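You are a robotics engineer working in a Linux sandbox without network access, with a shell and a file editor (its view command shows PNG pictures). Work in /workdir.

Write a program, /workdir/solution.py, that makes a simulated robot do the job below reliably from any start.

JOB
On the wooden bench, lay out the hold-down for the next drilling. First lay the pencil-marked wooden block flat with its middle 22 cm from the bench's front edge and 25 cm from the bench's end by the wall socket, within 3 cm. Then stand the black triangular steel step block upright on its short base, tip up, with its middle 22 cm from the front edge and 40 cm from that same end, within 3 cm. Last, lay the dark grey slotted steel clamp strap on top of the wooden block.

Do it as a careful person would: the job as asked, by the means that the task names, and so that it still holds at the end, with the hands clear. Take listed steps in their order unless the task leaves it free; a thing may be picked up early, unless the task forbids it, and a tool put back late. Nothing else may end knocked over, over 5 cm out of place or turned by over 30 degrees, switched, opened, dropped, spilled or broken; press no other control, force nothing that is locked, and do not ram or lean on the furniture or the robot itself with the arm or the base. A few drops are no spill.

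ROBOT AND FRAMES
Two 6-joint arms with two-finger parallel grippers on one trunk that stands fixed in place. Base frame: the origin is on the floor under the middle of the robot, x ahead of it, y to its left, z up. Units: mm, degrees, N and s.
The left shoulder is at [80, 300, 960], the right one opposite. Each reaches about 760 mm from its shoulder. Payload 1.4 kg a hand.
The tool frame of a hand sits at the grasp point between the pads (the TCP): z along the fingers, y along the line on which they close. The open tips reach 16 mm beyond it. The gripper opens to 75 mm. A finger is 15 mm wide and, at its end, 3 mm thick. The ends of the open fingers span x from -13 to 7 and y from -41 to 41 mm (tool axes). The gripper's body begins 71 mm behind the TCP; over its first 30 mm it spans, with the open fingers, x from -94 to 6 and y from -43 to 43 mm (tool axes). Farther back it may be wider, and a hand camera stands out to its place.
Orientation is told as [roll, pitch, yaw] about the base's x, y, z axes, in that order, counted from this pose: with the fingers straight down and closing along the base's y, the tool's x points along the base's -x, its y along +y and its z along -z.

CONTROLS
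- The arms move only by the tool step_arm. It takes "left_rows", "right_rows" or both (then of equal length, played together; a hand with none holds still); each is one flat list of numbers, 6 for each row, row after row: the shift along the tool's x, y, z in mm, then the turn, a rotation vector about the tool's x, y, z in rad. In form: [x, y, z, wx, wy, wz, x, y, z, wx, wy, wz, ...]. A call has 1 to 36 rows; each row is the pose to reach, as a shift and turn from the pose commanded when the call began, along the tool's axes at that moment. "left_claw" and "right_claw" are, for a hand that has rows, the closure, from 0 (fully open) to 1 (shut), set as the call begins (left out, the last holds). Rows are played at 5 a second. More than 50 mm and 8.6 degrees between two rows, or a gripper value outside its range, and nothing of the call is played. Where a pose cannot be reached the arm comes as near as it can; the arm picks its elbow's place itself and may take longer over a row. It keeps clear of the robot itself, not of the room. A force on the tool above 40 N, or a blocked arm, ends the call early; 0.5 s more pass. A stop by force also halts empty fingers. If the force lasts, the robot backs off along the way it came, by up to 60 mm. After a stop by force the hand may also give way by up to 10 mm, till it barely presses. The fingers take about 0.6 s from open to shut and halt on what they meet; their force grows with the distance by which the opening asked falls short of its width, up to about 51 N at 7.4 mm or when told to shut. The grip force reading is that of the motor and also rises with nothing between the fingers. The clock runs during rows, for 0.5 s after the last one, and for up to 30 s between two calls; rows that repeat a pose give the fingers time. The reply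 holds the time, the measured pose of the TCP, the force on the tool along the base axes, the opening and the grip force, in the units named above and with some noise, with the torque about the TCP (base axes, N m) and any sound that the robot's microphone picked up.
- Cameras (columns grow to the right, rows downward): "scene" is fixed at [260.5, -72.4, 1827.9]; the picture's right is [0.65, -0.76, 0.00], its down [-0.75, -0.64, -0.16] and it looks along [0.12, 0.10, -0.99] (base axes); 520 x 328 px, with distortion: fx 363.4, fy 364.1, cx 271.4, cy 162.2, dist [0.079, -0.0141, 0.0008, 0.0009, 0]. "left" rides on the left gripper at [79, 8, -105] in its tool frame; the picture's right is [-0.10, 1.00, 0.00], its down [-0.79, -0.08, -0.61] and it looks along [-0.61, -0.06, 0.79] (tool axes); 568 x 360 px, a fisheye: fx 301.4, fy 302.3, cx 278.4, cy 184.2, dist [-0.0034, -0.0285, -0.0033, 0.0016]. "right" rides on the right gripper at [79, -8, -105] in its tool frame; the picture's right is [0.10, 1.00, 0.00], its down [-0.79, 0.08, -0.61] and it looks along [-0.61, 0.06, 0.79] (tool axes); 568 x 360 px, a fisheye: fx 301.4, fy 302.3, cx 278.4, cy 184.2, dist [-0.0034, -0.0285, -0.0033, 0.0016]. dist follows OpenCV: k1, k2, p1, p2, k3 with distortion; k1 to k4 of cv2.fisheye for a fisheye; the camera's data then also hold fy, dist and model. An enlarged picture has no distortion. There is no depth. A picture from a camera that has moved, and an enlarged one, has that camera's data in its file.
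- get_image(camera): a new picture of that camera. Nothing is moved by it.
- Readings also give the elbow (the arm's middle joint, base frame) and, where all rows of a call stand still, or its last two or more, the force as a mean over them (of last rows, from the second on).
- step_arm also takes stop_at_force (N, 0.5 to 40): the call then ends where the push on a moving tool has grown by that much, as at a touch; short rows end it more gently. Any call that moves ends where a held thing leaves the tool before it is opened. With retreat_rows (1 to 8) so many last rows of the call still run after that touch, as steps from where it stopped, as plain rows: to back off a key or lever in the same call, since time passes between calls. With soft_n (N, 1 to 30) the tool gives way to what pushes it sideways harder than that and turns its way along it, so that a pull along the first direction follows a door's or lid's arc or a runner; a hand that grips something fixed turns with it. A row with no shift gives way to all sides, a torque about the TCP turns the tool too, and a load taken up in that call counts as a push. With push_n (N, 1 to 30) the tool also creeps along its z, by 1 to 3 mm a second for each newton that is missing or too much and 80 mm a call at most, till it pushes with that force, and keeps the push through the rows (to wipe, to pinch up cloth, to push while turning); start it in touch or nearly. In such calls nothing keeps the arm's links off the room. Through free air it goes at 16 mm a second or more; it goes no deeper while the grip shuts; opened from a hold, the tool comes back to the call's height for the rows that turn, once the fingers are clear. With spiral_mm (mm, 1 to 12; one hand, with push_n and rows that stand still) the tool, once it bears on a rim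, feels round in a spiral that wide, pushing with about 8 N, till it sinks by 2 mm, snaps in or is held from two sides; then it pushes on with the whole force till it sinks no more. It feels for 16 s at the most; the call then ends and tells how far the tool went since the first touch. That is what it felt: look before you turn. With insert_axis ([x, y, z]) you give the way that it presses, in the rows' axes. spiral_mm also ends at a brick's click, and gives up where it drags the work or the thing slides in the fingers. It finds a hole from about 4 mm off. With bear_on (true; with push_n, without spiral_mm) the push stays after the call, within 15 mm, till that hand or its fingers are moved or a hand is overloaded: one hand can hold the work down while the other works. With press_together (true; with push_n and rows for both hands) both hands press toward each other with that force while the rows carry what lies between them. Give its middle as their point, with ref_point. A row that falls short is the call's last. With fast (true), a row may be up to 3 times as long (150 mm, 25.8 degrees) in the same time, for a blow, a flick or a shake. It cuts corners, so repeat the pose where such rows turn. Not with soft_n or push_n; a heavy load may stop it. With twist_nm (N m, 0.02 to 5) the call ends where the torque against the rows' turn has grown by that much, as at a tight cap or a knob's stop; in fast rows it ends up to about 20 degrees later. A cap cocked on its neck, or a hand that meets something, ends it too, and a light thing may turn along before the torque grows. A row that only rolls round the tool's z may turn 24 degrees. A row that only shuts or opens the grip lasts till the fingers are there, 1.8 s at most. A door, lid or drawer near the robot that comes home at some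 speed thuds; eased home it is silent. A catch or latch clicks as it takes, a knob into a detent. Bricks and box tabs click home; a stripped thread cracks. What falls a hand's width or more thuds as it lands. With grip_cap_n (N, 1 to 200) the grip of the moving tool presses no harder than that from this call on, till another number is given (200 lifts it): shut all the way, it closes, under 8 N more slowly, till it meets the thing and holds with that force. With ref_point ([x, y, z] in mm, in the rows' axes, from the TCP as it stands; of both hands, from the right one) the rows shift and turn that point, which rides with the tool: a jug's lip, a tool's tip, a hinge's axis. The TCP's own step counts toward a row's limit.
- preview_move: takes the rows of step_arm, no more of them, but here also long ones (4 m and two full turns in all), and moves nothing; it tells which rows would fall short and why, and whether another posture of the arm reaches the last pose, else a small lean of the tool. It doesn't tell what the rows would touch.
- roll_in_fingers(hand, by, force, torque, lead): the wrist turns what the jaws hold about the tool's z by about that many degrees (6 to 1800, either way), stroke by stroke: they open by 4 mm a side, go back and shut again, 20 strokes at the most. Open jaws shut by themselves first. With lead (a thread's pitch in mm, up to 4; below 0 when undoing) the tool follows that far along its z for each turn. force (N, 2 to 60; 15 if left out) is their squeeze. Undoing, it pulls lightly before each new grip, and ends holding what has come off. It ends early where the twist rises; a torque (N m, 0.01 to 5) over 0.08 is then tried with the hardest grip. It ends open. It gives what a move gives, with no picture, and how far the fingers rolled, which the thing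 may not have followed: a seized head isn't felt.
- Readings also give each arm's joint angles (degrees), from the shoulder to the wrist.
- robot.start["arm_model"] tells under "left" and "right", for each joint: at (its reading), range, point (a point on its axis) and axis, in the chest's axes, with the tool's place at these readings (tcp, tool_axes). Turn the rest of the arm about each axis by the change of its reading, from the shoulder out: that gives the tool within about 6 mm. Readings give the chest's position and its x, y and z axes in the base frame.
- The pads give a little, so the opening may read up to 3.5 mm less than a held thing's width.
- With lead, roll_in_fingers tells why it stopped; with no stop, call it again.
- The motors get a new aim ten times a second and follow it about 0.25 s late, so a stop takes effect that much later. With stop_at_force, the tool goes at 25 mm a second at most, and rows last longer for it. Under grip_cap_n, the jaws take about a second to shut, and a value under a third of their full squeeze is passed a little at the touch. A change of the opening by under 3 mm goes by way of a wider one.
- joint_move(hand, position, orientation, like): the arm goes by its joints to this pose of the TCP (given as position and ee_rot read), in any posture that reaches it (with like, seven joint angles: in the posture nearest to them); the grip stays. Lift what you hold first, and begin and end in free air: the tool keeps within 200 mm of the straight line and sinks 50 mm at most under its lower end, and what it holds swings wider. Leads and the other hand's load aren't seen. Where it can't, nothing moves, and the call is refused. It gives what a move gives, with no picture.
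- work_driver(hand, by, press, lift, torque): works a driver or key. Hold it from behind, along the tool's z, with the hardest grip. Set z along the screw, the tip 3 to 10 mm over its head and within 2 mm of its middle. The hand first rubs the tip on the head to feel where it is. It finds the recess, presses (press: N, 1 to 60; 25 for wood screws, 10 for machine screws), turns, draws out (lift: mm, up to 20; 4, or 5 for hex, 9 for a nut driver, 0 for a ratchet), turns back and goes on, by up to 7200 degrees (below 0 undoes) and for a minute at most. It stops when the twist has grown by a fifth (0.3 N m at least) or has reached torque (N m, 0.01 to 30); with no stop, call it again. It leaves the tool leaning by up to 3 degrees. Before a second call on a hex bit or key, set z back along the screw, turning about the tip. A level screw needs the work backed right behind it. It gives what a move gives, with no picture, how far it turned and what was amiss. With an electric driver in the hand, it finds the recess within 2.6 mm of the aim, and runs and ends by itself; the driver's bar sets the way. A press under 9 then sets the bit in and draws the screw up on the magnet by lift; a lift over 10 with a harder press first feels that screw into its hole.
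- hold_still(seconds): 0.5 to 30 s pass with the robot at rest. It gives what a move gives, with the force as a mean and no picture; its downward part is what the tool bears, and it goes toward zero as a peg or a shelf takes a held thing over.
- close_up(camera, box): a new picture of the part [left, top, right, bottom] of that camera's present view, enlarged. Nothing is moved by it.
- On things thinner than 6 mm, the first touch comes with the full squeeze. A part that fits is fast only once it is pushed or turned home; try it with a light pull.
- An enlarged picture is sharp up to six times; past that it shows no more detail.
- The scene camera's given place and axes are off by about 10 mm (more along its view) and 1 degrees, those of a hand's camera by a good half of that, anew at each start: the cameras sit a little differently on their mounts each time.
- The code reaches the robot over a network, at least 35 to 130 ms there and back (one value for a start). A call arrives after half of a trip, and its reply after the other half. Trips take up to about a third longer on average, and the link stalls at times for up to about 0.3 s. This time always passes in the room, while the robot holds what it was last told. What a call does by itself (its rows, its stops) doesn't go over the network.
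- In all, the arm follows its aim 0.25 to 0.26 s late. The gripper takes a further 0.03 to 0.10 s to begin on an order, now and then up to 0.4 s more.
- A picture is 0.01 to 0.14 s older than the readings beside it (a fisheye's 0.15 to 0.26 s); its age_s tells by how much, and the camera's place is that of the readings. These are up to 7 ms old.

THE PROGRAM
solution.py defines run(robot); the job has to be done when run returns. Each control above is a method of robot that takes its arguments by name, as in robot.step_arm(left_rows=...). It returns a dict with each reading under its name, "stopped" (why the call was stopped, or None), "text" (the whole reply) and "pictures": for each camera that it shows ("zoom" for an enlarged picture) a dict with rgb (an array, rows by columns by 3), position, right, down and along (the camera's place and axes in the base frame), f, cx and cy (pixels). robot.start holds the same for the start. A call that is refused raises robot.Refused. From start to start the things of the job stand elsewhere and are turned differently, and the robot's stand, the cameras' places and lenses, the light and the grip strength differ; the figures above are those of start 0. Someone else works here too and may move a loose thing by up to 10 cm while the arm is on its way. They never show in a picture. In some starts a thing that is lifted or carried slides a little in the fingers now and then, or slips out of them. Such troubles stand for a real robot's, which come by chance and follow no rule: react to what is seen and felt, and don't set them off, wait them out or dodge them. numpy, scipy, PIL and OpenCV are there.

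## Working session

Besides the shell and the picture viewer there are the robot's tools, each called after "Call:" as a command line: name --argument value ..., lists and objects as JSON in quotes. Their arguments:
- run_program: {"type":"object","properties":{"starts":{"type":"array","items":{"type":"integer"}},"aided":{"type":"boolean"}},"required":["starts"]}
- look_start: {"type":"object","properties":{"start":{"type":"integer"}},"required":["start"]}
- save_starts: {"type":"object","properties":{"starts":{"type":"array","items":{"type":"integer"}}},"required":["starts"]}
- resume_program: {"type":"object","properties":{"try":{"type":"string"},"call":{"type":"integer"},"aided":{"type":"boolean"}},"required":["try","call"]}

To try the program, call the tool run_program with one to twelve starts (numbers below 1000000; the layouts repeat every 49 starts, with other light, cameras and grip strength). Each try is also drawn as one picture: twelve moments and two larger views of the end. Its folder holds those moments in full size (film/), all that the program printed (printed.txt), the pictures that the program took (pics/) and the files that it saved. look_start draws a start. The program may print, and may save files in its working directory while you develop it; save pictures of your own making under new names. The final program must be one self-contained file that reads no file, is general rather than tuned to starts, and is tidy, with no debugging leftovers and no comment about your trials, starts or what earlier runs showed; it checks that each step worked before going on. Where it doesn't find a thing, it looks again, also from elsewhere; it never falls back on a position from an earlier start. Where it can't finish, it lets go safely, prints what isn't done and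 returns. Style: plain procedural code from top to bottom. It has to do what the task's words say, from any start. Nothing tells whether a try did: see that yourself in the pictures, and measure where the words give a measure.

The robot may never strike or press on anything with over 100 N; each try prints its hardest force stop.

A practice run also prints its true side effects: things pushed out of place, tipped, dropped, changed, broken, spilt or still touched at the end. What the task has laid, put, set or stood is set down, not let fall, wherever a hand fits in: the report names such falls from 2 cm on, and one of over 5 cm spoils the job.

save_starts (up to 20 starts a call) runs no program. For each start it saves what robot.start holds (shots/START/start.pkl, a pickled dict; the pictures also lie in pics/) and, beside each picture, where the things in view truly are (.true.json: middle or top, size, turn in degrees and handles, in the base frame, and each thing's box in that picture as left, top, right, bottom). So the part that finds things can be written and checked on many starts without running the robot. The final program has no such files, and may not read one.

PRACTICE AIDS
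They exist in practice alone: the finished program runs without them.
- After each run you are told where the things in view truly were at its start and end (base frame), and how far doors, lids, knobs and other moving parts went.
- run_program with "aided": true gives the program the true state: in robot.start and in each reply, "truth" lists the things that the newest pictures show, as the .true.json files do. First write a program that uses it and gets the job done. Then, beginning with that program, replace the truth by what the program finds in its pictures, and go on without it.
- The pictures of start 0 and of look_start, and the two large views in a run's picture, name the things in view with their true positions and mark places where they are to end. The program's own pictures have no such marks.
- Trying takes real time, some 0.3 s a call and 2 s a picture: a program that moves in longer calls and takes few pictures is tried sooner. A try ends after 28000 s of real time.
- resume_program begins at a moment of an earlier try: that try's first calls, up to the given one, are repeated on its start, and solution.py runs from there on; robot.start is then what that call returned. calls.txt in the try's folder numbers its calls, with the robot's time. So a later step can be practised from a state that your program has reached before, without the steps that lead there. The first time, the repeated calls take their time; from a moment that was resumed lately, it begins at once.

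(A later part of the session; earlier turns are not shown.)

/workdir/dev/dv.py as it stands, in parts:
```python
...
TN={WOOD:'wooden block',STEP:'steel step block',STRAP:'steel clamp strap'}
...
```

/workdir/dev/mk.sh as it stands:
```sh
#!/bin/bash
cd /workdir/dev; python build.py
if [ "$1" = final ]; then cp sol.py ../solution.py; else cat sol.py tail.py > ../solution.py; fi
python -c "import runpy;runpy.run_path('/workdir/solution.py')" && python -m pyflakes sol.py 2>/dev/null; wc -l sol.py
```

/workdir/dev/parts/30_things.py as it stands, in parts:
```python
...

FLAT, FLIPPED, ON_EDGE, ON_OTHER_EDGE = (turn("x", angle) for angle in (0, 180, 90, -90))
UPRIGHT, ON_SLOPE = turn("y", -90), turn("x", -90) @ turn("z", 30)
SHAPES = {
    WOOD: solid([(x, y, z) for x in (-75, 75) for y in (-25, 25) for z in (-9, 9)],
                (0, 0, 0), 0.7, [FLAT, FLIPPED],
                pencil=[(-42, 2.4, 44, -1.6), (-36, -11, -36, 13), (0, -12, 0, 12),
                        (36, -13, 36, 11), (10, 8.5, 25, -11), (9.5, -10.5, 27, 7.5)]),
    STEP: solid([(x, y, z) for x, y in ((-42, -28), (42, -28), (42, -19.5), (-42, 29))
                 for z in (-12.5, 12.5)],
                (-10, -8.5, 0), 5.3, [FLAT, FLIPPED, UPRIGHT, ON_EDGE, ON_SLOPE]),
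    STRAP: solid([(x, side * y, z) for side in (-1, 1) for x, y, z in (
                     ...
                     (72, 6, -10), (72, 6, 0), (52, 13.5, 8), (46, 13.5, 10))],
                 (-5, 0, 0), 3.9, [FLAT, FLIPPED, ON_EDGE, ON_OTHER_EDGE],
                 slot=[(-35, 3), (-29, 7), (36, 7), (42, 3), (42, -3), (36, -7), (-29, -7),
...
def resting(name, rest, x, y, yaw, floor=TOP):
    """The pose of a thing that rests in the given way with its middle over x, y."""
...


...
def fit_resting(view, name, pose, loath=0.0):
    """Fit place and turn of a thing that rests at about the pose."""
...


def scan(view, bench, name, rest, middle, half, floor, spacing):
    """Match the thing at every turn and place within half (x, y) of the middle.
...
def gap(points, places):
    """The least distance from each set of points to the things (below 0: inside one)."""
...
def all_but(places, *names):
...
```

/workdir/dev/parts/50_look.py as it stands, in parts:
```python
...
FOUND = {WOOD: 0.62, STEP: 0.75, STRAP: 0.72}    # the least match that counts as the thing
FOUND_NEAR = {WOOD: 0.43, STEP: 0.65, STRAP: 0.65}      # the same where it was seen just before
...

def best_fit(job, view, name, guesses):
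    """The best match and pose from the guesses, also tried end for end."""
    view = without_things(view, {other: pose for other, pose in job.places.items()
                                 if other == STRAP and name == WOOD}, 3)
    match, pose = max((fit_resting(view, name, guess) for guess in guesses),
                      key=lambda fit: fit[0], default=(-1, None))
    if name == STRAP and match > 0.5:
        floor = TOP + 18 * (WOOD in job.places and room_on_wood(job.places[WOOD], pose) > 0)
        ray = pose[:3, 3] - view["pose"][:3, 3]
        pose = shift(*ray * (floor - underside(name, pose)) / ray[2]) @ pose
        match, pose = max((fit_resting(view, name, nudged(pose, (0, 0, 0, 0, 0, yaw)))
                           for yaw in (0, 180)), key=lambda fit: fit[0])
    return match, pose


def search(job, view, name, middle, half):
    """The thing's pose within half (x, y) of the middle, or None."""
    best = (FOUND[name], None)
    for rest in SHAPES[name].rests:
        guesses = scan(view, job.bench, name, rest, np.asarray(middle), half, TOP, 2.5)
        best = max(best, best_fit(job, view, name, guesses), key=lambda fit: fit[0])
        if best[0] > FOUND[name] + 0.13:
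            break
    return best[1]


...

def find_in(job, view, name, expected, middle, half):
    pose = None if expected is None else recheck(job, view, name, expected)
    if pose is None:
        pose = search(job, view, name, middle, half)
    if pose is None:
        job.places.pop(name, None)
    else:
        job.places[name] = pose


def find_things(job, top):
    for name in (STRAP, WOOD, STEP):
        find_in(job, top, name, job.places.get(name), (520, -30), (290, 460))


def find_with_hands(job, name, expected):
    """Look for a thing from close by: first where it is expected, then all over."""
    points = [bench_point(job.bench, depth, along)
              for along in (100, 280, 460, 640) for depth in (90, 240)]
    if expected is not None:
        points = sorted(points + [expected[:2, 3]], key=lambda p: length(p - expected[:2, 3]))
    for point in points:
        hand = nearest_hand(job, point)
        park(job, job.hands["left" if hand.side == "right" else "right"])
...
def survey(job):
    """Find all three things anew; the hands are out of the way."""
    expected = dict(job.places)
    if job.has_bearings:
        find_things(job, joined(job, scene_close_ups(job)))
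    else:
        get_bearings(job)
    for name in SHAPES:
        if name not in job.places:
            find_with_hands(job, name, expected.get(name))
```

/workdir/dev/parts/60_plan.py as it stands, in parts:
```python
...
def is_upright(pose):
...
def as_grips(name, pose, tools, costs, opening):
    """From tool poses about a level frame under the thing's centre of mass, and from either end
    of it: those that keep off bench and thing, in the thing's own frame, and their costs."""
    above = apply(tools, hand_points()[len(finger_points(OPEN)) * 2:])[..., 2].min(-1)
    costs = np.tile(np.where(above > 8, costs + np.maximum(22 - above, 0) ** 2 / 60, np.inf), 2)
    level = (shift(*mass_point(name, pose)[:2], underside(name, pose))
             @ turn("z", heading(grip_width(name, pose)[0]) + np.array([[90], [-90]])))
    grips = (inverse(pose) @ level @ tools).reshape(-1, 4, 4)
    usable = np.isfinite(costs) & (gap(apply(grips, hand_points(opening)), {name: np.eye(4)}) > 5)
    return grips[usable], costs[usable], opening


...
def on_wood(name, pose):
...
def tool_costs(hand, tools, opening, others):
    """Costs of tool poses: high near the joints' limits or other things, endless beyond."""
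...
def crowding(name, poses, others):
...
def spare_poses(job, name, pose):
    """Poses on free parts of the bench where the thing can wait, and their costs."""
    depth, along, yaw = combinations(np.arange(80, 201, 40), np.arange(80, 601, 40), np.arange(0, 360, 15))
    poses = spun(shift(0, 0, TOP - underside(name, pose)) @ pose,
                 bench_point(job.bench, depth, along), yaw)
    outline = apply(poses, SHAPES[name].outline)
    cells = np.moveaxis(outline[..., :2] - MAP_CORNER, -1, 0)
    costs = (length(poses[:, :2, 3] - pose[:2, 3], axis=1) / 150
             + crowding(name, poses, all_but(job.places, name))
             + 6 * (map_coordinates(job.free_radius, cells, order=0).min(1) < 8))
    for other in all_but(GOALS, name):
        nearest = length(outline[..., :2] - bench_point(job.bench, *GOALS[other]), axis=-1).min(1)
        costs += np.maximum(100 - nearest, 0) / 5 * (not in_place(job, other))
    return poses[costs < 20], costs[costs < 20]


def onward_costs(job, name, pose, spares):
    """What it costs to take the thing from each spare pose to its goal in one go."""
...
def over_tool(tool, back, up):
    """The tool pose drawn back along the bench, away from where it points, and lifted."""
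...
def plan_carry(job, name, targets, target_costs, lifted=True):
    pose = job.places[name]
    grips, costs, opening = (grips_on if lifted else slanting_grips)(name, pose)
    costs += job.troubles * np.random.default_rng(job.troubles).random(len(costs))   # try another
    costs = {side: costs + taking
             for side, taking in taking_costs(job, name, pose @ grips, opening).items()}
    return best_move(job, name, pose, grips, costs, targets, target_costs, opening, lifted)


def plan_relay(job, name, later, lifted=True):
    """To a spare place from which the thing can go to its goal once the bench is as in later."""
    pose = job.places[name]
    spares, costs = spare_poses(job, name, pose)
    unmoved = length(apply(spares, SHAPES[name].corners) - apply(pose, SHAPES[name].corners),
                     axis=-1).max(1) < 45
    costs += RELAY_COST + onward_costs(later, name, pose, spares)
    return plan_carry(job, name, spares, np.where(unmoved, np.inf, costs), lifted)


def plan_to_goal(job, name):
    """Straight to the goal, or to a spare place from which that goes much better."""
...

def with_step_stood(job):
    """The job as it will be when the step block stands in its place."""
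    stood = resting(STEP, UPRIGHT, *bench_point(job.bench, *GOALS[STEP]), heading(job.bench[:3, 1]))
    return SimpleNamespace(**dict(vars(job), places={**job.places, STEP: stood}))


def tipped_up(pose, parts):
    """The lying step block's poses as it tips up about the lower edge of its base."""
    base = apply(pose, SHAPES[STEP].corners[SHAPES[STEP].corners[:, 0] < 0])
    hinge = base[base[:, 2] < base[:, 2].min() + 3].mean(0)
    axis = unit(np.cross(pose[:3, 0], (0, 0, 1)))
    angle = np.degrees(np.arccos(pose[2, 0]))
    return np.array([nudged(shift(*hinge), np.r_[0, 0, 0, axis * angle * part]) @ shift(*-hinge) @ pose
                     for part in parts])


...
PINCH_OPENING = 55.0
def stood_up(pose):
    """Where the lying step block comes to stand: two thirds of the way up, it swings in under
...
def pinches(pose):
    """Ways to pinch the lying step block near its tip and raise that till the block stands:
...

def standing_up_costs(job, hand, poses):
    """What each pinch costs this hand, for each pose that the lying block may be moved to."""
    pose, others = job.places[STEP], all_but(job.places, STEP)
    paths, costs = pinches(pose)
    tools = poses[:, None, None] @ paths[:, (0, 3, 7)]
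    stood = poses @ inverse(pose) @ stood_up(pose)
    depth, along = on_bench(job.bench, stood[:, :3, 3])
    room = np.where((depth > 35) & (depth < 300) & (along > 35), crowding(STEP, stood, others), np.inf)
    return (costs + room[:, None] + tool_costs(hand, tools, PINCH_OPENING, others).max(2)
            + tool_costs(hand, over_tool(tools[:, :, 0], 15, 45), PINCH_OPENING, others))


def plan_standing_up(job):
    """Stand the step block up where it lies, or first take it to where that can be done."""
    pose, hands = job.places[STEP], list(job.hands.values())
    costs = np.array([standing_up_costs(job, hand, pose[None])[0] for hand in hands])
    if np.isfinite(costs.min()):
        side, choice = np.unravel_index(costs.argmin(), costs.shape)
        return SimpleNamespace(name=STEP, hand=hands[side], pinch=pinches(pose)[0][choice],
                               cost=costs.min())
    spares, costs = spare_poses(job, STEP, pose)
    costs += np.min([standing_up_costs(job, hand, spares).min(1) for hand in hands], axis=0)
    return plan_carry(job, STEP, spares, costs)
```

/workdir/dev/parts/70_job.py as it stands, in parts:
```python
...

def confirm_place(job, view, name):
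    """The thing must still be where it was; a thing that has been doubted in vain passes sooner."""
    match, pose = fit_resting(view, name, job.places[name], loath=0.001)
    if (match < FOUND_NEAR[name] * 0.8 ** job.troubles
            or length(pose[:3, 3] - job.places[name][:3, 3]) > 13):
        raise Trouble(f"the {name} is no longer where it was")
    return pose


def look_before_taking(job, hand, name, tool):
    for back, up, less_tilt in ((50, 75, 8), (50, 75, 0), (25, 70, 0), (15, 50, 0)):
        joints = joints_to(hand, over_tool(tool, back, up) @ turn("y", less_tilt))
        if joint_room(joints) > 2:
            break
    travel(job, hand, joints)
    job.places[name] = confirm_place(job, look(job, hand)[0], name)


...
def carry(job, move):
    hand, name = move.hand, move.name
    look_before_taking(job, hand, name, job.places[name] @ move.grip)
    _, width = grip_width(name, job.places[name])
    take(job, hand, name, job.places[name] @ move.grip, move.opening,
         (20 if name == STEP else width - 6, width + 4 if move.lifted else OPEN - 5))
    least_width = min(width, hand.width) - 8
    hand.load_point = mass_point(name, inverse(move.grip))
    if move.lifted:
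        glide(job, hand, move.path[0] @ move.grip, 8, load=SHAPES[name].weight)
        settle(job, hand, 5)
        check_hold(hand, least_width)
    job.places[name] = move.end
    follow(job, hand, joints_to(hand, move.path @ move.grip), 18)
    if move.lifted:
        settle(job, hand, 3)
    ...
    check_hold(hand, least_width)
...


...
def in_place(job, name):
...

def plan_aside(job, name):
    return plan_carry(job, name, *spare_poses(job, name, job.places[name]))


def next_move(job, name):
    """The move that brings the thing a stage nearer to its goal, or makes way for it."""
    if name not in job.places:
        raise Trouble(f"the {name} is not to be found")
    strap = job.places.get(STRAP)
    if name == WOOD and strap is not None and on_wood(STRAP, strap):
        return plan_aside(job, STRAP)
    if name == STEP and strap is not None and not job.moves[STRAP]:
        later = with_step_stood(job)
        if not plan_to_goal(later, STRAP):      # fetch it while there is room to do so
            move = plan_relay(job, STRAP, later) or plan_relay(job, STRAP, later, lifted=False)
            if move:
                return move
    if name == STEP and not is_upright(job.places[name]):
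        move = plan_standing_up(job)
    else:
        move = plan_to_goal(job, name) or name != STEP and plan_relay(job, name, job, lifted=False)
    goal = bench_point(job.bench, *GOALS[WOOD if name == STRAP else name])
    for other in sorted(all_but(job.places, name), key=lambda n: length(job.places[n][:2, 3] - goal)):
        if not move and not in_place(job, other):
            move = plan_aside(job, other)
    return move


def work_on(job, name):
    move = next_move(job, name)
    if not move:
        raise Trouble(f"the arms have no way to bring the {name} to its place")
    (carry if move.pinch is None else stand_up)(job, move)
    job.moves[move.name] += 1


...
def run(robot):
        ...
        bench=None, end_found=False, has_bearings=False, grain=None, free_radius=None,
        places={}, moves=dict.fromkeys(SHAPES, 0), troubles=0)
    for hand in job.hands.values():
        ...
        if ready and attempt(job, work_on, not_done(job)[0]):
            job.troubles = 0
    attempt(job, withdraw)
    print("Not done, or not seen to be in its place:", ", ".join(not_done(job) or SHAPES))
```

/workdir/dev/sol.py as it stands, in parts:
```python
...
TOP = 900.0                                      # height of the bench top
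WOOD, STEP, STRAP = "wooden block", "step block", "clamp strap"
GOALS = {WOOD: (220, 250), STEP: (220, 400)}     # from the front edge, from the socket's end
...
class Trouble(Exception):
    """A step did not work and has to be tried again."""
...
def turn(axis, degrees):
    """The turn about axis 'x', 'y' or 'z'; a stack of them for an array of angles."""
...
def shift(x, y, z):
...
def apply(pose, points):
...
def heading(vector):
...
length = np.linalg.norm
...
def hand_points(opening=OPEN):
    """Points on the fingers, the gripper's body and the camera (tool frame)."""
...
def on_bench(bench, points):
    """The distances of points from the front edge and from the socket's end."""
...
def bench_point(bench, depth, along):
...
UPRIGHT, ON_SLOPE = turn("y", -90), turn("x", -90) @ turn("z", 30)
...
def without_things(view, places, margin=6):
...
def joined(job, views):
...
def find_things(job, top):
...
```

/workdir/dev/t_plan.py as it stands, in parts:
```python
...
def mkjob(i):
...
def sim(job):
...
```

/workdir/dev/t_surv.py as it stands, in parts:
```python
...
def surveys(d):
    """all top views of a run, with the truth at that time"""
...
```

```bash
cd /workdir/dev; cat > sub.py <<'E'
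def sub(p,*pairs):
    p='/workdir/dev/'+p;s=open(p).read()
    for a,b in pairs:
        assert s.count(a)==1,(p,a,s.count(a))
        s=s.replace(a,b)
    open(p,'w').write(s)
def between(p,a,b,new):
    p='/workdir/dev/'+p;s=open(p).read();i=s.index(a);j=s.index(b,i) if b else len(s)
    open(p,'w').write(s[:i]+new+s[j:])
E
python - <<'E'
from sub import *
between('parts/50_look.py','def best_fit','    match, pose = max((fit_resting(view, name, guess)','''def best_fit(job, view, name, guesses):
    """The best match and pose from the guesses; the strap is also tried end for end."""
    if name != STRAP:
        view = without_things(view, all_but(job.places, WOOD, STEP), 3)
''')
between('parts/50_look.py','def search(','def find_things','''def find_in(job, view, name, expected, middle, half):
    """Note the thing's pose, or that it is not to be seen: look first where it is expected,
    which counts in favour of a match, and then within half (x, y) of the middle."""
    best, found = FOUND[name], None
    if expected is not None:
        guesses = [shift(x, y, 0) @ expected for x, y in ((0, 0), (7, 0), (-7, 0), (0, 7), (0, -7))]
        match, pose = best_fit(job, view, name, guesses)
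        if match + 0.1 > best and length(pose[:3, 3] - expected[:3, 3]) < 25:
            best, found = match + 0.1, pose
    for rest in SHAPES[name].rests:
        if best > FOUND[name] + 0.15:
            break
        guesses = scan(view, job.bench, name, rest, np.asarray(middle), half, TOP, 2.5)
        match, pose = best_fit(job, view, name, guesses)
        match -= 0.04 * (rest is not FLAT)
        if match > best:
            best, found = match, pose
    job.places.pop(name, None)
    if found is not None:
        job.places[name] = found


''')
sub('parts/50_look.py',('''        if name not in job.places:
            find_with_hands(job, name, expected''','''        if name not in job.places or name == job.doubted and job.troubles > 1:
            find_with_hands(job, name, expected'''))
sub('parts/30_things.py',('[:5]\n','[:8]\n'))
between('parts/70_job.py','def confirm_place','def look_before','''def confirm_place(job, view, name):
    """The thing's pose; it must still be where it was. After some troubles the hands have
    looked for it too, and a weaker match will do."""
    match, pose = fit_resting(view, name, job.places[name], loath=0.001)
    if (match < FOUND_NEAR[name] * (0.75 if name == job.doubted and job.troubles > 2 else 1)
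            or length(pose[:3, 3] - job.places[name][:3, 3]) > 13):
        job.doubted = name
        raise Trouble(f"the {name} is no longer where it was")
    return pose


''')
sub('parts/70_job.py',('troubles=0)','troubles=0, doubted=None)'),('            job.troubles = 0\n','            job.troubles, job.doubted = 0, None\n'))
E
cat > t_topple.py <<'E'
from t_plan import *
# step toppled near its goal, wood in place
def case(seed):
    rng=np.random.default_rng(seed);job=mkjob(int(rng.integers(49)))
    job.places[WOOD]=resting(WOOD,FLAT,*bench_point(job.bench,*GOALS[WOOD]),heading(job.bench[:3,0])+6)
    while True:
        r=rng.choice([0,1,0,1,0,1,3,4]);a=rng.uniform(0,360)
        p=bench_point(job.bench,*GOALS[STEP])+45*turn('z',a)[:2,0]
        P=resting(STEP,SHAPES[STEP].rests[r],*p,a)
        if gap(apply(P,SHAPES[STEP].outline),all_but(job.places,STEP))>2: break
    job.places[STEP]=P;print(seed,'x%.0f y%.0f r%d a%.0f:'%(*job.bench[:2,3],r,a),end=' ');return job
if __name__=='__main__':
  for s in (range(int(sys.argv[1]),int(sys.argv[2])) if len(sys.argv)==3 else map(int,sys.argv[1:])): sim(case(s))
E
python t_topple.py 0 12 > /tmp/t0 & python t_topple.py 12 24 > /tmp/t1; wait; cat /tmp/t0 /tmp/t1 | sed -E 's/ t-?[0-9]+ d[0-9]+//g; s/ a-?[0-9]+ \|/ |/g' | cut -c1-170
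```

```text
0 x420 y350 r1 a97: cl:r c0 @120,560 | cl:r c0 @120,560 | cl:r c0 @120,560 | cl:r c0 @120,560 | cl:r c0 @120,560 | cl:r c0 @120,560 | cl:r c0 @120,560 | cl:r c0 @120,560 
1 x370 y300 r0 a342: st:r c2 @80,360 | ^l c0.0 | st:r c0 @220,400 | cl:r c2 @212,251 | 1s
2 x420 y350 r0 a107: cl:r c0 @120,560 | cl:r c0 @120,560 | cl:r c0 @120,560 | cl:r c0 @120,560 | cl:r c0 @120,560 | cl:r c0 @120,560 | cl:r c0 @120,560 | cl:r c0 @120,560
3 x420 y300 r0 a85: cl:r c0 @80,560 | cl:r c1 @80,560 | cl:r c0 @80,560 | cl:r c0 @80,560 | cl:r c0 @80,560 | cl:r c0 @80,560 | cl:r c0 @80,560 | cl:r c0 @80,560 | 8s
4 x370 y300 r4 a184: ^r c1.4 | cl:r c4 @212,251 | 0s
5 x370 y300 r3 a291: cl:r c0 @80,480 | cl:r c0 @80,480 | cl:r c1 @80,480 | cl:r c0 @80,480 | cl:r c1 @80,480 | cl:r c0 @80,480 | cl:r c1 @80,480 | cl:r c0 @80,480 | 11s
6 x320 y250 r0 a124: ^l c1.3 | st:r c0 @220,400 | cl:r c0 @220,250 | 1s
7 x370 y300 r1 a323: cl:l c2 @80,480 | cl:r c0 @80,480 | cl:r c0 @80,480 | cl:r c0 @80,480 | cl:r c0 @80,480 | cl:l c1 @80,480 | cl:r c0 @80,480 | cl:l c1 @80,480 | 9s
8 x370 y300 r0 a355: st:r c3 @120,360 | ^l c0.3 | st:r c0 @220,400 | cl:r c4 @212,251 | 1s
9 x420 y300 r3 a103: cl:r c0 @160,520 | cl:r c0 @160,520 | cl:r c0 @160,520 | cl:r c0 @160,520 | cl:r c0 @160,520 | cl:r c0 @160,520 | cl:r c0 @160,520 | cl:r c0 @160,520
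10 x370 y350 r4 a75: cl:r c0 @80,560 | cl:r c0 @80,560 | cl:r c0 @80,560 | cl:r c0 @80,560 | cl:r c0 @80,560 | cl:r c0 @80,560 | cl:r c0 @80,560 | cl:r c0 @80,560 | 9s
11 x370 y350 r1 a180: ^r c0.2 | cl:r c0 @120,520 | cl:r c0 @120,520 | cl:r c0 @120,520 | cl:r c0 @120,520 | cl:r c0 @120,520 | cl:r c0 @120,520 | cl:r c0 @120,520 | 15s
12 x370 y300 r0 a341: cl~-40:r c13 @80,480 | st:r c3 @80,280 | ^l c0.2 | st:r c0 @220,400 | cl:l c1 @220,250 | 4s
13 x370 y300 r3 a308: cl:r c0 @80,520 | cl:r c0 @80,520 | cl:r c0 @80,520 | cl:r c0 @80,520 | cl:r c0 @80,520 | cl:r c0 @80,520 | cl:r c0 @80,520 | cl:r c0 @80,520 | 10s
14 x420 y250 r3 a130: cl:r c0 @160,600 | cl:r c0 @160,600 | cl:r c0 @160,600 | cl:r c0 @160,600 | cl:r c0 @160,600 | cl:r c0 @160,600 | cl:r c0 @160,600 | cl:r c0 @160,60
15 x320 y250 r1 a294: cl:r c0 @80,520 | cl:r c0 @80,520 | cl:r c0 @80,520 | cl:r c0 @80,520 | cl:r c0 @80,520 | cl:r c0 @80,520 | cl:r c0 @80,520 | cl:r c0 @80,520 | 14s
16 x370 y250 r0 a155: ^r c0.1 | st:r c0 @220,400 | cl:r c1 @220,250 | 0s
17 x420 y300 r3 a58: cl:r c1 @80,520 | FAIL step block [ 500. -220.] r447 az-89 [ 80. 520.] 5s
18 x370 y300 r1 a258: st:r c5 @160,440 | ^r c0.0 | st:r c0 @220,400 | cl:r c2 @212,251 | 1s
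19 x370 y350 r1 a333: cl:r c0 @160,520 | cl:r c0 @160,520 | cl:r c0 @160,520 | cl:r c0 @160,520 | cl:r c0 @160,520 | cl:r c0 @160,520 | cl:r c0 @160,520 | cl:r c0 @160,52
20 x370 y300 r0 a166: ^l c0.0 | st:r c1 @220,400 | cl:r c2 @212,251 | 0s
21 x370 y300 r3 a218: ^r c0.1 | cl:r c2 @212,251 | 0s
22 x370 y300 r0 a72: cl:r c0 @200,560 | cl:r c0 @200,560 | cl:r c0 @200,560 | cl:r c0 @200,560 | cl:r c0 @200,560 | cl:r c0 @200,560 | cl:r c0 @200,560 | cl:r c0 @200,560
23 x420 y350 r1 a231: st:r c1 @200,440 | ^r c0.0 | cl:r c0 @80,600 | cl:r c1 @80,600 | cl:r c0 @80,600 | cl:r c0 @80,600 | cl:r c0 @80,600 | cl:r c0 @80,600 | 13s
```

```bash
cd /workdir/dev; python - <<'E'
from sub import *
P='parts/60_plan.py'
sub(P,('''    usable = np.isfinite(costs) & (gap(apply(grips, hand_points(opening)), {name: np.eye(4)}) > 5)
''','''    thing = {name: np.eye(4)}
    usable = (np.isfinite(costs) & (gap(apply(grips, hand_points(opening)), thing) > 5)
              & (gap(apply(grips, np.linspace((0, -30, 10), (0, 30, 10), 13)), thing) < -3))
'''),
('''    return poses[costs < 20], costs[costs < 20]
''','''    moved = length(outline - apply(pose, SHAPES[name].outline), axis=-1).max(1) > 45
    return poses[moved & (costs < 20)], costs[moved & (costs < 20)]
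'''),
('''    unmoved = length(apply(spares, SHAPES[name].corners) - apply(pose, SHAPES[name].corners),
                     axis=-1).max(1) < 45
''',''),
('np.where(unmoved, np.inf, costs), lifted)','costs, lifted)'))
between(P,'def with_step_stood','def tipped_up','''def imagined(job, places):
    return SimpleNamespace(**dict(vars(job), places=places))


''')
between(P,'    depth, along = on_bench(job.bench, stood[:, :3, 3])',None,'''    depth, along = on_bench(job.bench, stood[:, :3, 3])
    at_goal = length(stood[:, :2, 3] - bench_point(job.bench, *GOALS[STEP]), axis=1) < 12
    onward = np.where(at_goal, 0, onward_costs(job, STEP, stood_up(pose), stood) / 4)
    onward += np.where((depth > 35) & (depth < 300) & (along > 35), crowding(STEP, stood, others), np.inf)
    return np.stack([
        costs + onward[:, None] + tool_costs(hand, tools, PINCH_OPENING, others).max(2)
        + tool_costs(hand, over_tool(tools[:, :, 0], 15, 45), PINCH_OPENING, others)
        for hand in job.hands.values()], 1)


def plan_standing_up(job):
    """Stand the step block up where it lies, or first take it to where that can be done."""
    pose = job.places[STEP]
    costs = standing_up_costs(job, pose[None])[0]
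    if np.isfinite(costs.min()):
        side, choice = np.unravel_index(costs.argmin(), costs.shape)
        return SimpleNamespace(name=STEP, hand=list(job.hands.values())[side],
                               pinch=pinches(pose)[0][choice], cost=costs.min())
    spares, costs = spare_poses(job, STEP, pose)
    costs += np.minimum(standing_up_costs(job, spares).min((1, 2)), 15)
    return plan_carry(job, STEP, spares, costs) or plan_carry(job, STEP, spares, costs, lifted=False)


''')
sub(P,('''def standing_up_costs(job, hand, poses):
    """What each pinch costs this hand, for each pose that the lying block may be moved to."""''','''def standing_up_costs(job, poses):
    """For each pose that the lying block may be moved to: what each pinch costs each hand."""'''))
between('parts/70_job.py','def plan_aside','def work_on','''def plan_aside(job, name):
    spares, costs = spare_poses(job, name, job.places[name])
    return plan_carry(job, name, spares, costs) or plan_carry(job, name, spares, costs, lifted=False)


def plan_stage(job, name):
    """The move that brings the thing a stage nearer to its goal, or None."""
    if name == STEP and not is_upright(job.places[name]):
        return plan_standing_up(job)
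    return plan_to_goal(job, name) or plan_relay(job, name, job, lifted=False)


def next_move(job, name):
    """The next move for the thing, or one that makes way for it, or None."""
    if name not in job.places:
        raise Trouble(f"the {name} is not to be found")
    strap = job.places.get(STRAP)
    if name == WOOD and strap is not None and on_wood(STRAP, strap):
        return plan_aside(job, STRAP)
    if name == STEP and strap is not None and not job.moves[STRAP] and not in_place(job, STRAP):
        stood = resting(STEP, UPRIGHT, *bench_point(job.bench, *GOALS[STEP]), heading(job.bench[:3, 1]))
        later = imagined(job, {**job.places, STEP: stood})
        if not plan_to_goal(later, STRAP):       # fetch it while there is room to do so
            move = plan_relay(job, STRAP, later) or plan_relay(job, STRAP, later, lifted=False)
            if move:
                return move
    move = plan_stage(job, name)
    loose = [other for other in all_but(job.places, name) if not in_place(job, other)]
    for gone in [[other] for other in loose] + [loose] * (len(loose) > 1):
        if not move and plan_stage(imagined(job, all_but(job.places, *gone)), name):
            move = plan_aside(job, min(gone, key=job.moves.get))
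    return move


''')
sub(P,('''    pose = job.places[name]
    grips, costs, opening = (grips_on if lifted''','''    pose = job.places[name]
    if not lifted and is_upright(pose):
        return None
    grips, costs, opening = (grips_on if lifted'''))
E
python t_topple.py 0 12 > /tmp/t0 2>&1 & python t_topple.py 12 24 > /tmp/t1 2>&1; wait; cat /tmp/t0 /tmp/t1 | sed -E 's/ t-?[0-9]+ d[0-9]+//g; s/ a-?[0-9]+ \|/ |/g' | cut -c1-150
```

```text
0 x420 y350 r1 a97: st~-30:l c8 @160,400 | ^l c0.2 | st:r c1 @220,400 | cl:r c9 @80,440 | cl:l c1 @220,250 | 6s
1 x370 y300 r0 a342: st:r c2 @80,360 | ^l c0.0 | st:r c0 @220,400 | cl:r c2 @212,251 | 5s
2 x420 y350 r0 a107: st~30:l c7 @160,400 | ^l c0.2 | st:r c1 @220,400 | cl:r c9 @80,440 | cl:l c1 @220,250 | 6s
3 x420 y300 r0 a85: st~-50:r c10 @120,360 | ^l c0.6 | st:r c0 @220,400 | cl:r c10 @80,440 | cl:l c2 @212,251 | 8s
4 x370 y300 r4 a184: ^r c1.5 | cl:r c4 @212,251 | 1s
5 x370 y300 r3 a291: st~-90:r c5 @200,440 | ^r c0.2 | st:r c0 @220,400 | cl:l c1 @220,250 | 4s
6 x320 y250 r0 a124: ^l c1.4 | st:r c0 @220,400 | cl:r c0 @220,250 | 2s
7 x370 y300 r1 a323: st~-20:r c8 @80,320 | ^l c0.0 | st:r c0 @220,400 | cl:l c1 @220,250 | 5s
8 x370 y300 r0 a355: st:r c3 @120,360 | ^l c0.3 | st:r c0 @220,400 | cl:r c4 @212,251 | 4s
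9 x420 y300 r3 a103: st~-90:l c14 @120,360 | ^r c0.2 | st:r c0 @220,400 | cl:r c10 @80,360 | cl:l c3 @212,251 | 6s
10 x370 y350 r4 a75: st~60:r c2 @200,360 | ^r c0.5 | st:r c0 @220,400 | cl:l c1 @220,250 | 5s
11 x370 y350 r1 a180: ^r c1.3 | FAIL step block [ 503. -179.] r459 az38 [133. 529.] 8s
12 x370 y300 r0 a341: cl~-40:r c13 @80,480 | st:r c3 @80,280 | ^l c0.2 | st:r c0 @220,400 | cl:l c1 @220,250 | 8s
13 x370 y300 r3 a308: st~-90:r c3 @200,440 | ^r c0.2 | st:r c0 @220,400 | cl:r c2 @212,251 | 5s
14 x420 y250 r3 a130: st~-90:r c3 @160,400 | ^r c0.2 | st:r c0 @220,400 | cl:r c4 @204,252 | 3s
15 x320 y250 r1 a294: st~-20:r c2 @160,360 | ^l c0.4 | st:r c0 @220,400 | cl:r c0 @220,250 | 8s
16 x370 y250 r0 a155: ^r c0.1 | st:r c0 @220,400 | cl:r c1 @220,250 | 1s
17 x420 y300 r3 a58: st~-90:r c3 @200,400 | ^r c0.6 | st:r c1 @220,400 | cl:r c11 @80,440 | cl:l c2 @212,251 | 18s
18 x370 y300 r1 a258: st:r c5 @160,440 | ^r c0.0 | st:r c0 @220,400 | cl:r c2 @212,251 | 5s
19 x370 y350 r1 a333: st~-20:r c3 @80,280 | ^l c0.0 | st:r c0 @220,400 | cl:r c9 @196,253 | 4s
20 x370 y300 r0 a166: ^l c0.1 | st:r c1 @220,400 | cl:r c2 @212,251 | 1s
21 x370 y300 r3 a218: ^r c0.1 | cl:r c2 @212,251 | 1s
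22 x370 y300 r0 a72: st~-20:r c2 @120,400 | ^l c0.0 | st:r c0 @220,400 | cl:r c2 @212,251 | 5s
23 x420 y350 r1 a231: st:r c1 @200,400 | ^r c0.0 | cl:r c9 @80,480 | cl:l c1 @220,250 | 5s
```

```bash
cd /workdir/dev; cat > t_moved.py <<'E'
from t_plan import *
def case(seed):
    rng=np.random.default_rng(seed);job=mkjob(seed%49)
    n=[WOOD,STEP,STRAP,STRAP][rng.integers(4)]
    while True:
        d=rng.uniform(60,100)*turn('z',rng.uniform(0,360))[:2,0]
        P=shift(*d,0)@job.places[n];de,al=on_bench(job.bench,P[:3,3])
        if de>35 and al>35 and gap(apply(P,SHAPES[n].outline),all_but(job.places,n))>5: break
    job.places[n]=P;print(seed,'x%.0f y%.0f %s %.0f,%.0f:'%(*job.bench[:2,3],n[:2],de,al),end=' ');return job
if __name__=='__main__':
  for s in (range(int(sys.argv[1]),int(sys.argv[2])) if len(sys.argv)==3 else map(int,sys.argv[1:])): sim(case(s))
E
(python t_plan.py > /tmp/t0 2>&1 & python t_moved.py 0 60 > /tmp/t1 2>&1; wait) ; wc -l /tmp/t0 /tmp/t1; cat /tmp/t0 /tmp/t1 | sed -E 's/ t-?[0-9]+ d[0-9]+//g; s/ a-?[0-9]+ \|/ |/g' | awk -F'|' 'NF>7 || /FAIL|Error/' | cut -c1-210; cd ../runs; for d in 021* 022*; do grep -B4 -A1 "no longer" $d/out.txt | grep PLACES | head -2 | sed -E 's/ z-?[0-9]+//g; s/ r[0-9]//g; s/#[0-9]+ PLACES//' | tr '\n' '>' ; echo; done | grep strp | head -0
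```

```text
   49 /tmp/t0
   60 /tmp/t1
  109 total
53 x370 y300 cl 157,449: wo:l c0 @220,250 | st:r c15 @80,320 | st:l c15 @80,320 | st:r c15 @80,320 | st:r c15 @80,320 | st:r c15 @80,320 | st:l c15 @80,320 | st:r c15 @80,320 | 21s
55 x370 y350 cl 152,436: wo:l c0 @220,250 | st:l c15 @80,320 | st:l c15 @80,320 | st:l c15 @80,320 | st:l c15 @80,320 | st:l c15 @80,320 | st:l c15 @80,320 | st:l c15 @80,320 | 28s
```

```bash
cd /workdir/dev; python - <<'E'
from sub import *
sub('parts/60_plan.py',("np.minimum(standing_up_costs(job, spares).min((1, 2)), 15)","standing_up_costs(job, spares).min((1, 2))"))
E
(python t_moved.py 50 110 > /tmp/t0 2>&1 & python t_moved.py 110 170 > /tmp/t1 2>&1; wait) ; wc -l /tmp/t0 /tmp/t1; cat /tmp/t0 /tmp/t1 | sed -E 's/ t-?[0-9]+ d[0-9]+//g; s/ a-?[0-9]+ \|/ |/g' | awk -F'|' 'NF>7 || /FAIL|Error/' | cut -c1-210; cd ../runs;  grep -B6 -A3 "did not get hold" 022_start25/out.txt | grep -v "look . True" | cut -c1-130
```

```text
   60 /tmp/t0
   60 /tmp/t1
  120 total
91 x420 y350 cl 301,606: wo:l c1 @220,250 | ^l c0.2 | st:r c1 @220,400 | FAIL clamp strap [ 720.67 -256.41] r662 az63 [301. 606.] 7s
Trouble: the clamp strap is no longer where it was
#128 PLACES strp 54,599 z0 y37 r2 | wood 222,253 z0 y5 r0 | step 222,407 z0 y61 r2
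#128 MOVE right strp 80,520 z0 y-38 r2 c11 t40  h20 1s
#131 pre 0.53 [ 0.  -0.3 -2.5]
#135 pre 0.61 [1.2 0.  4. ]
Trouble: the fingers did not get hold of the clamp strap
#151 PLACES strp 54,597 z0 y34 r2 | wood 222,253 z0 y5 r0 | step 222,407 z0 y61 r2
#151 MOVE right strp 80,520 z0 y-41 r2 c11 t40  h20 1s
#154 pre 0.60 [0.6 0.8 1.4]
#158 pre 0.58 [ 6.7 -6.7 -0.4]
Trouble: the fingers did not get hold of the clamp strap
#175 PLACES strp 99,567 z0 y34 r0 | wood 222,253 z0 y5 r0 | step 222,407 z0 y61 r2
#175 MOVE right strp 80,520 z0 y-41 r0 c10 t40  h20 1s
```

```bash
cd /workdir/dev; cat > t_replay.py <<'E'
from t_surv import *
import sol,re
from concurrent.futures import ProcessPoolExecutor as PP
FRESH=len(sys.argv)>2 and sys.argv[2]=='fresh'
def one(d):
    st,S=surveys(d);out=[]
    bl=[l for l in open(d+'/out.txt') if ' bench ' in l][0]
    x,y,a,lift=map(float,re.findall(r'-?\d+\.?\d*',bl.split('bench')[1]))
    job=SimpleNamespace(bench=shift(x,y,TOP)@turn('z',a),places={},scene_lift=lift);off=None;seen=set()
    for i,views,truth in S[:9]:
        key=str([truth.get(TN[n],{}).get('centre') for n in SHAPES])
        if key in seen: continue
        seen.add(key)
        if FRESH: job.places={}
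        log=[];bf=best_fit
        def spy(j,v,n,g): r=bf(j,v,n,g);log.append((n,r[0]));return r
        sol.best_fit=spy
        find_things(job,joined(job,views))
        if off is None: off=np.median([np.array(truth[TN[n]]['centre'])-P[:3,3] for n,P in job.places.items() if TN[n] in truth],0)
        for n in SHAPES:
            t=truth.get(TN[n]);P=job.places.get(n)
            e=np.array(t['centre'])-off-P[:3,3] if t and P is not None else None
            bad=e is None or length(e[:2])>12 or abs(e[2])>2.2 or n==STRAP and abs(P[2,2])<.9
            out.append((bad,f"{d[8:]} #{i} {n[:5]} {t and t['centre']} {e} {np.round([m for k,m in log if k==n],2)}"))
    return out
with PP(2) as ex: R=sum(ex.map(one,sorted(glob.glob('../runs/'+sys.argv[1]+'*'))),[])
print(len(R));[print(r[1]) for r in R if r[0]]
E
time python t_replay.py 022 fresh
```

```text
225
022_start10 #183 woode [590.0, 98.0, 909.0] None [0.26 0.44]
022_start10 #183 clamp [595.0, 96.0, 928.0] [-3.61  1.97 18.  ] [0.9]
022_start13 #97 step  [453.0, -84.0, 942.0] None [0.56 0.63 0.78 0.61 0.6 ]
022_start13 #155 woode [595.0, 4.0, 909.0] None [0.36 0.58]
022_start13 #155 clamp [603.0, 2.0, 928.0] [ 1.54  4.53 14.5 ] [0.82 0.79 0.95]
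022_start14 #155 woode [591.0, 45.0, 909.0] None [0.35 0.56]
022_start14 #155 clamp [588.0, 48.0, 928.0] [-1.28 -4.04 18.  ] [0.89]
022_start16 #156 woode [537.0, 0.0, 909.0] None [0.34 0.56]
022_start16 #156 clamp [535.0, 0.0, 928.0] None [0.68 0.66 0.56 0.59]
022_start17 #144 clamp [584.0, 0.0, 928.0] [-9.08  2.63 18.  ] [0.96]
022_start25 #238 woode [685.0, 147.0, 909.0] None [0.31 0.52]
022_start25 #238 clamp [684.0, 140.0, 928.0] [-3.61 -1.84 14.5 ] [0.86 0.77 0.79 0.9 ]
022_start27 #184 woode [588.0, 48.0, 909.0] None [0.35 0.56]
022_start27 #184 clamp [570.0, 50.0, 928.0] [-2.28 -6.01 18.  ] [0.77 0.72 0.68 0.72]
022_start30 #198 woode [584.0, 44.0, 909.0] None [0.35 0.56]
022_start30 #198 clamp [570.0, 45.0, 928.0] [-9.94 -4.11 18.  ] [0.81 0.71 0.72 0.73]
022_start4 #147 woode [591.0, 50.0, 909.0] None [0.35 0.56]
022_start4 #147 clamp [587.0, 54.0, 928.0] [-2.87 -2.69 18.  ] [0.88]
022_start6 #164 woode [590.0, 102.0, 909.0] None [0.32 0.52]
022_start6 #164 clamp [588.0, 97.0, 928.0] [-9.68  0.4  18.  ] [0.89]
022_start7 #147 clamp [625.0, 8.0, 928.0] [-4.96  2.72 14.5 ] [0.86 0.76 0.94]
022_start9 #107 step  [588.0, -151.0, 942.0] None [0.5  0.57 0.52 0.52 0.59]
022_start9 #156 step  [588.0, -151.0, 942.0] None [0.61 0.6  0.53 0.58 0.61]
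022_start9 #156 clamp [531.0, -233.0, 910.0] [ 5.65  1.38 -3.5 ] [0.83 0.81 0.92]
022_start9 #187 woode [591.0, 0.0, 909.0] None [0.24 0.59]
022_start9 #187 step  [588.0, -151.0, 942.0] None [0.6  0.6  0.52 0.53 0.59]
022_start9 #187 clamp [598.0, 4.0, 928.0] [ 3.45 -1.23 18.  ] [0.79 0.78 0.61 0.69]
real	4m56.635s
user	8m1.332s
sys	0m5.352s
```

```bash
cd /workdir/dev; python - <<'E'
from sub import *
sub('parts/30_things.py',('FLAT, FLIPPED, ON_EDGE, ON_OTHER_EDGE = (turn("x", angle) for angle in (0, 180, 90, -90))','FLAT, FLIPPED, ON_BACK = (turn("x", angle) for angle in (0, 180, 90))'),
('[FLAT, FLIPPED, UPRIGHT, ON_EDGE, ON_SLOPE]','[FLAT, FLIPPED, UPRIGHT, ON_BACK, ON_SLOPE]'),('[FLAT, FLIPPED, ON_EDGE, ON_OTHER_EDGE]','[FLAT, FLIPPED]'))
sub('parts/70_job.py',('(20 if name == STEP else width - 6,','(12 if name == STEP else width - 9,'))
E
./mk.sh
```

```text
1519 sol.py
```

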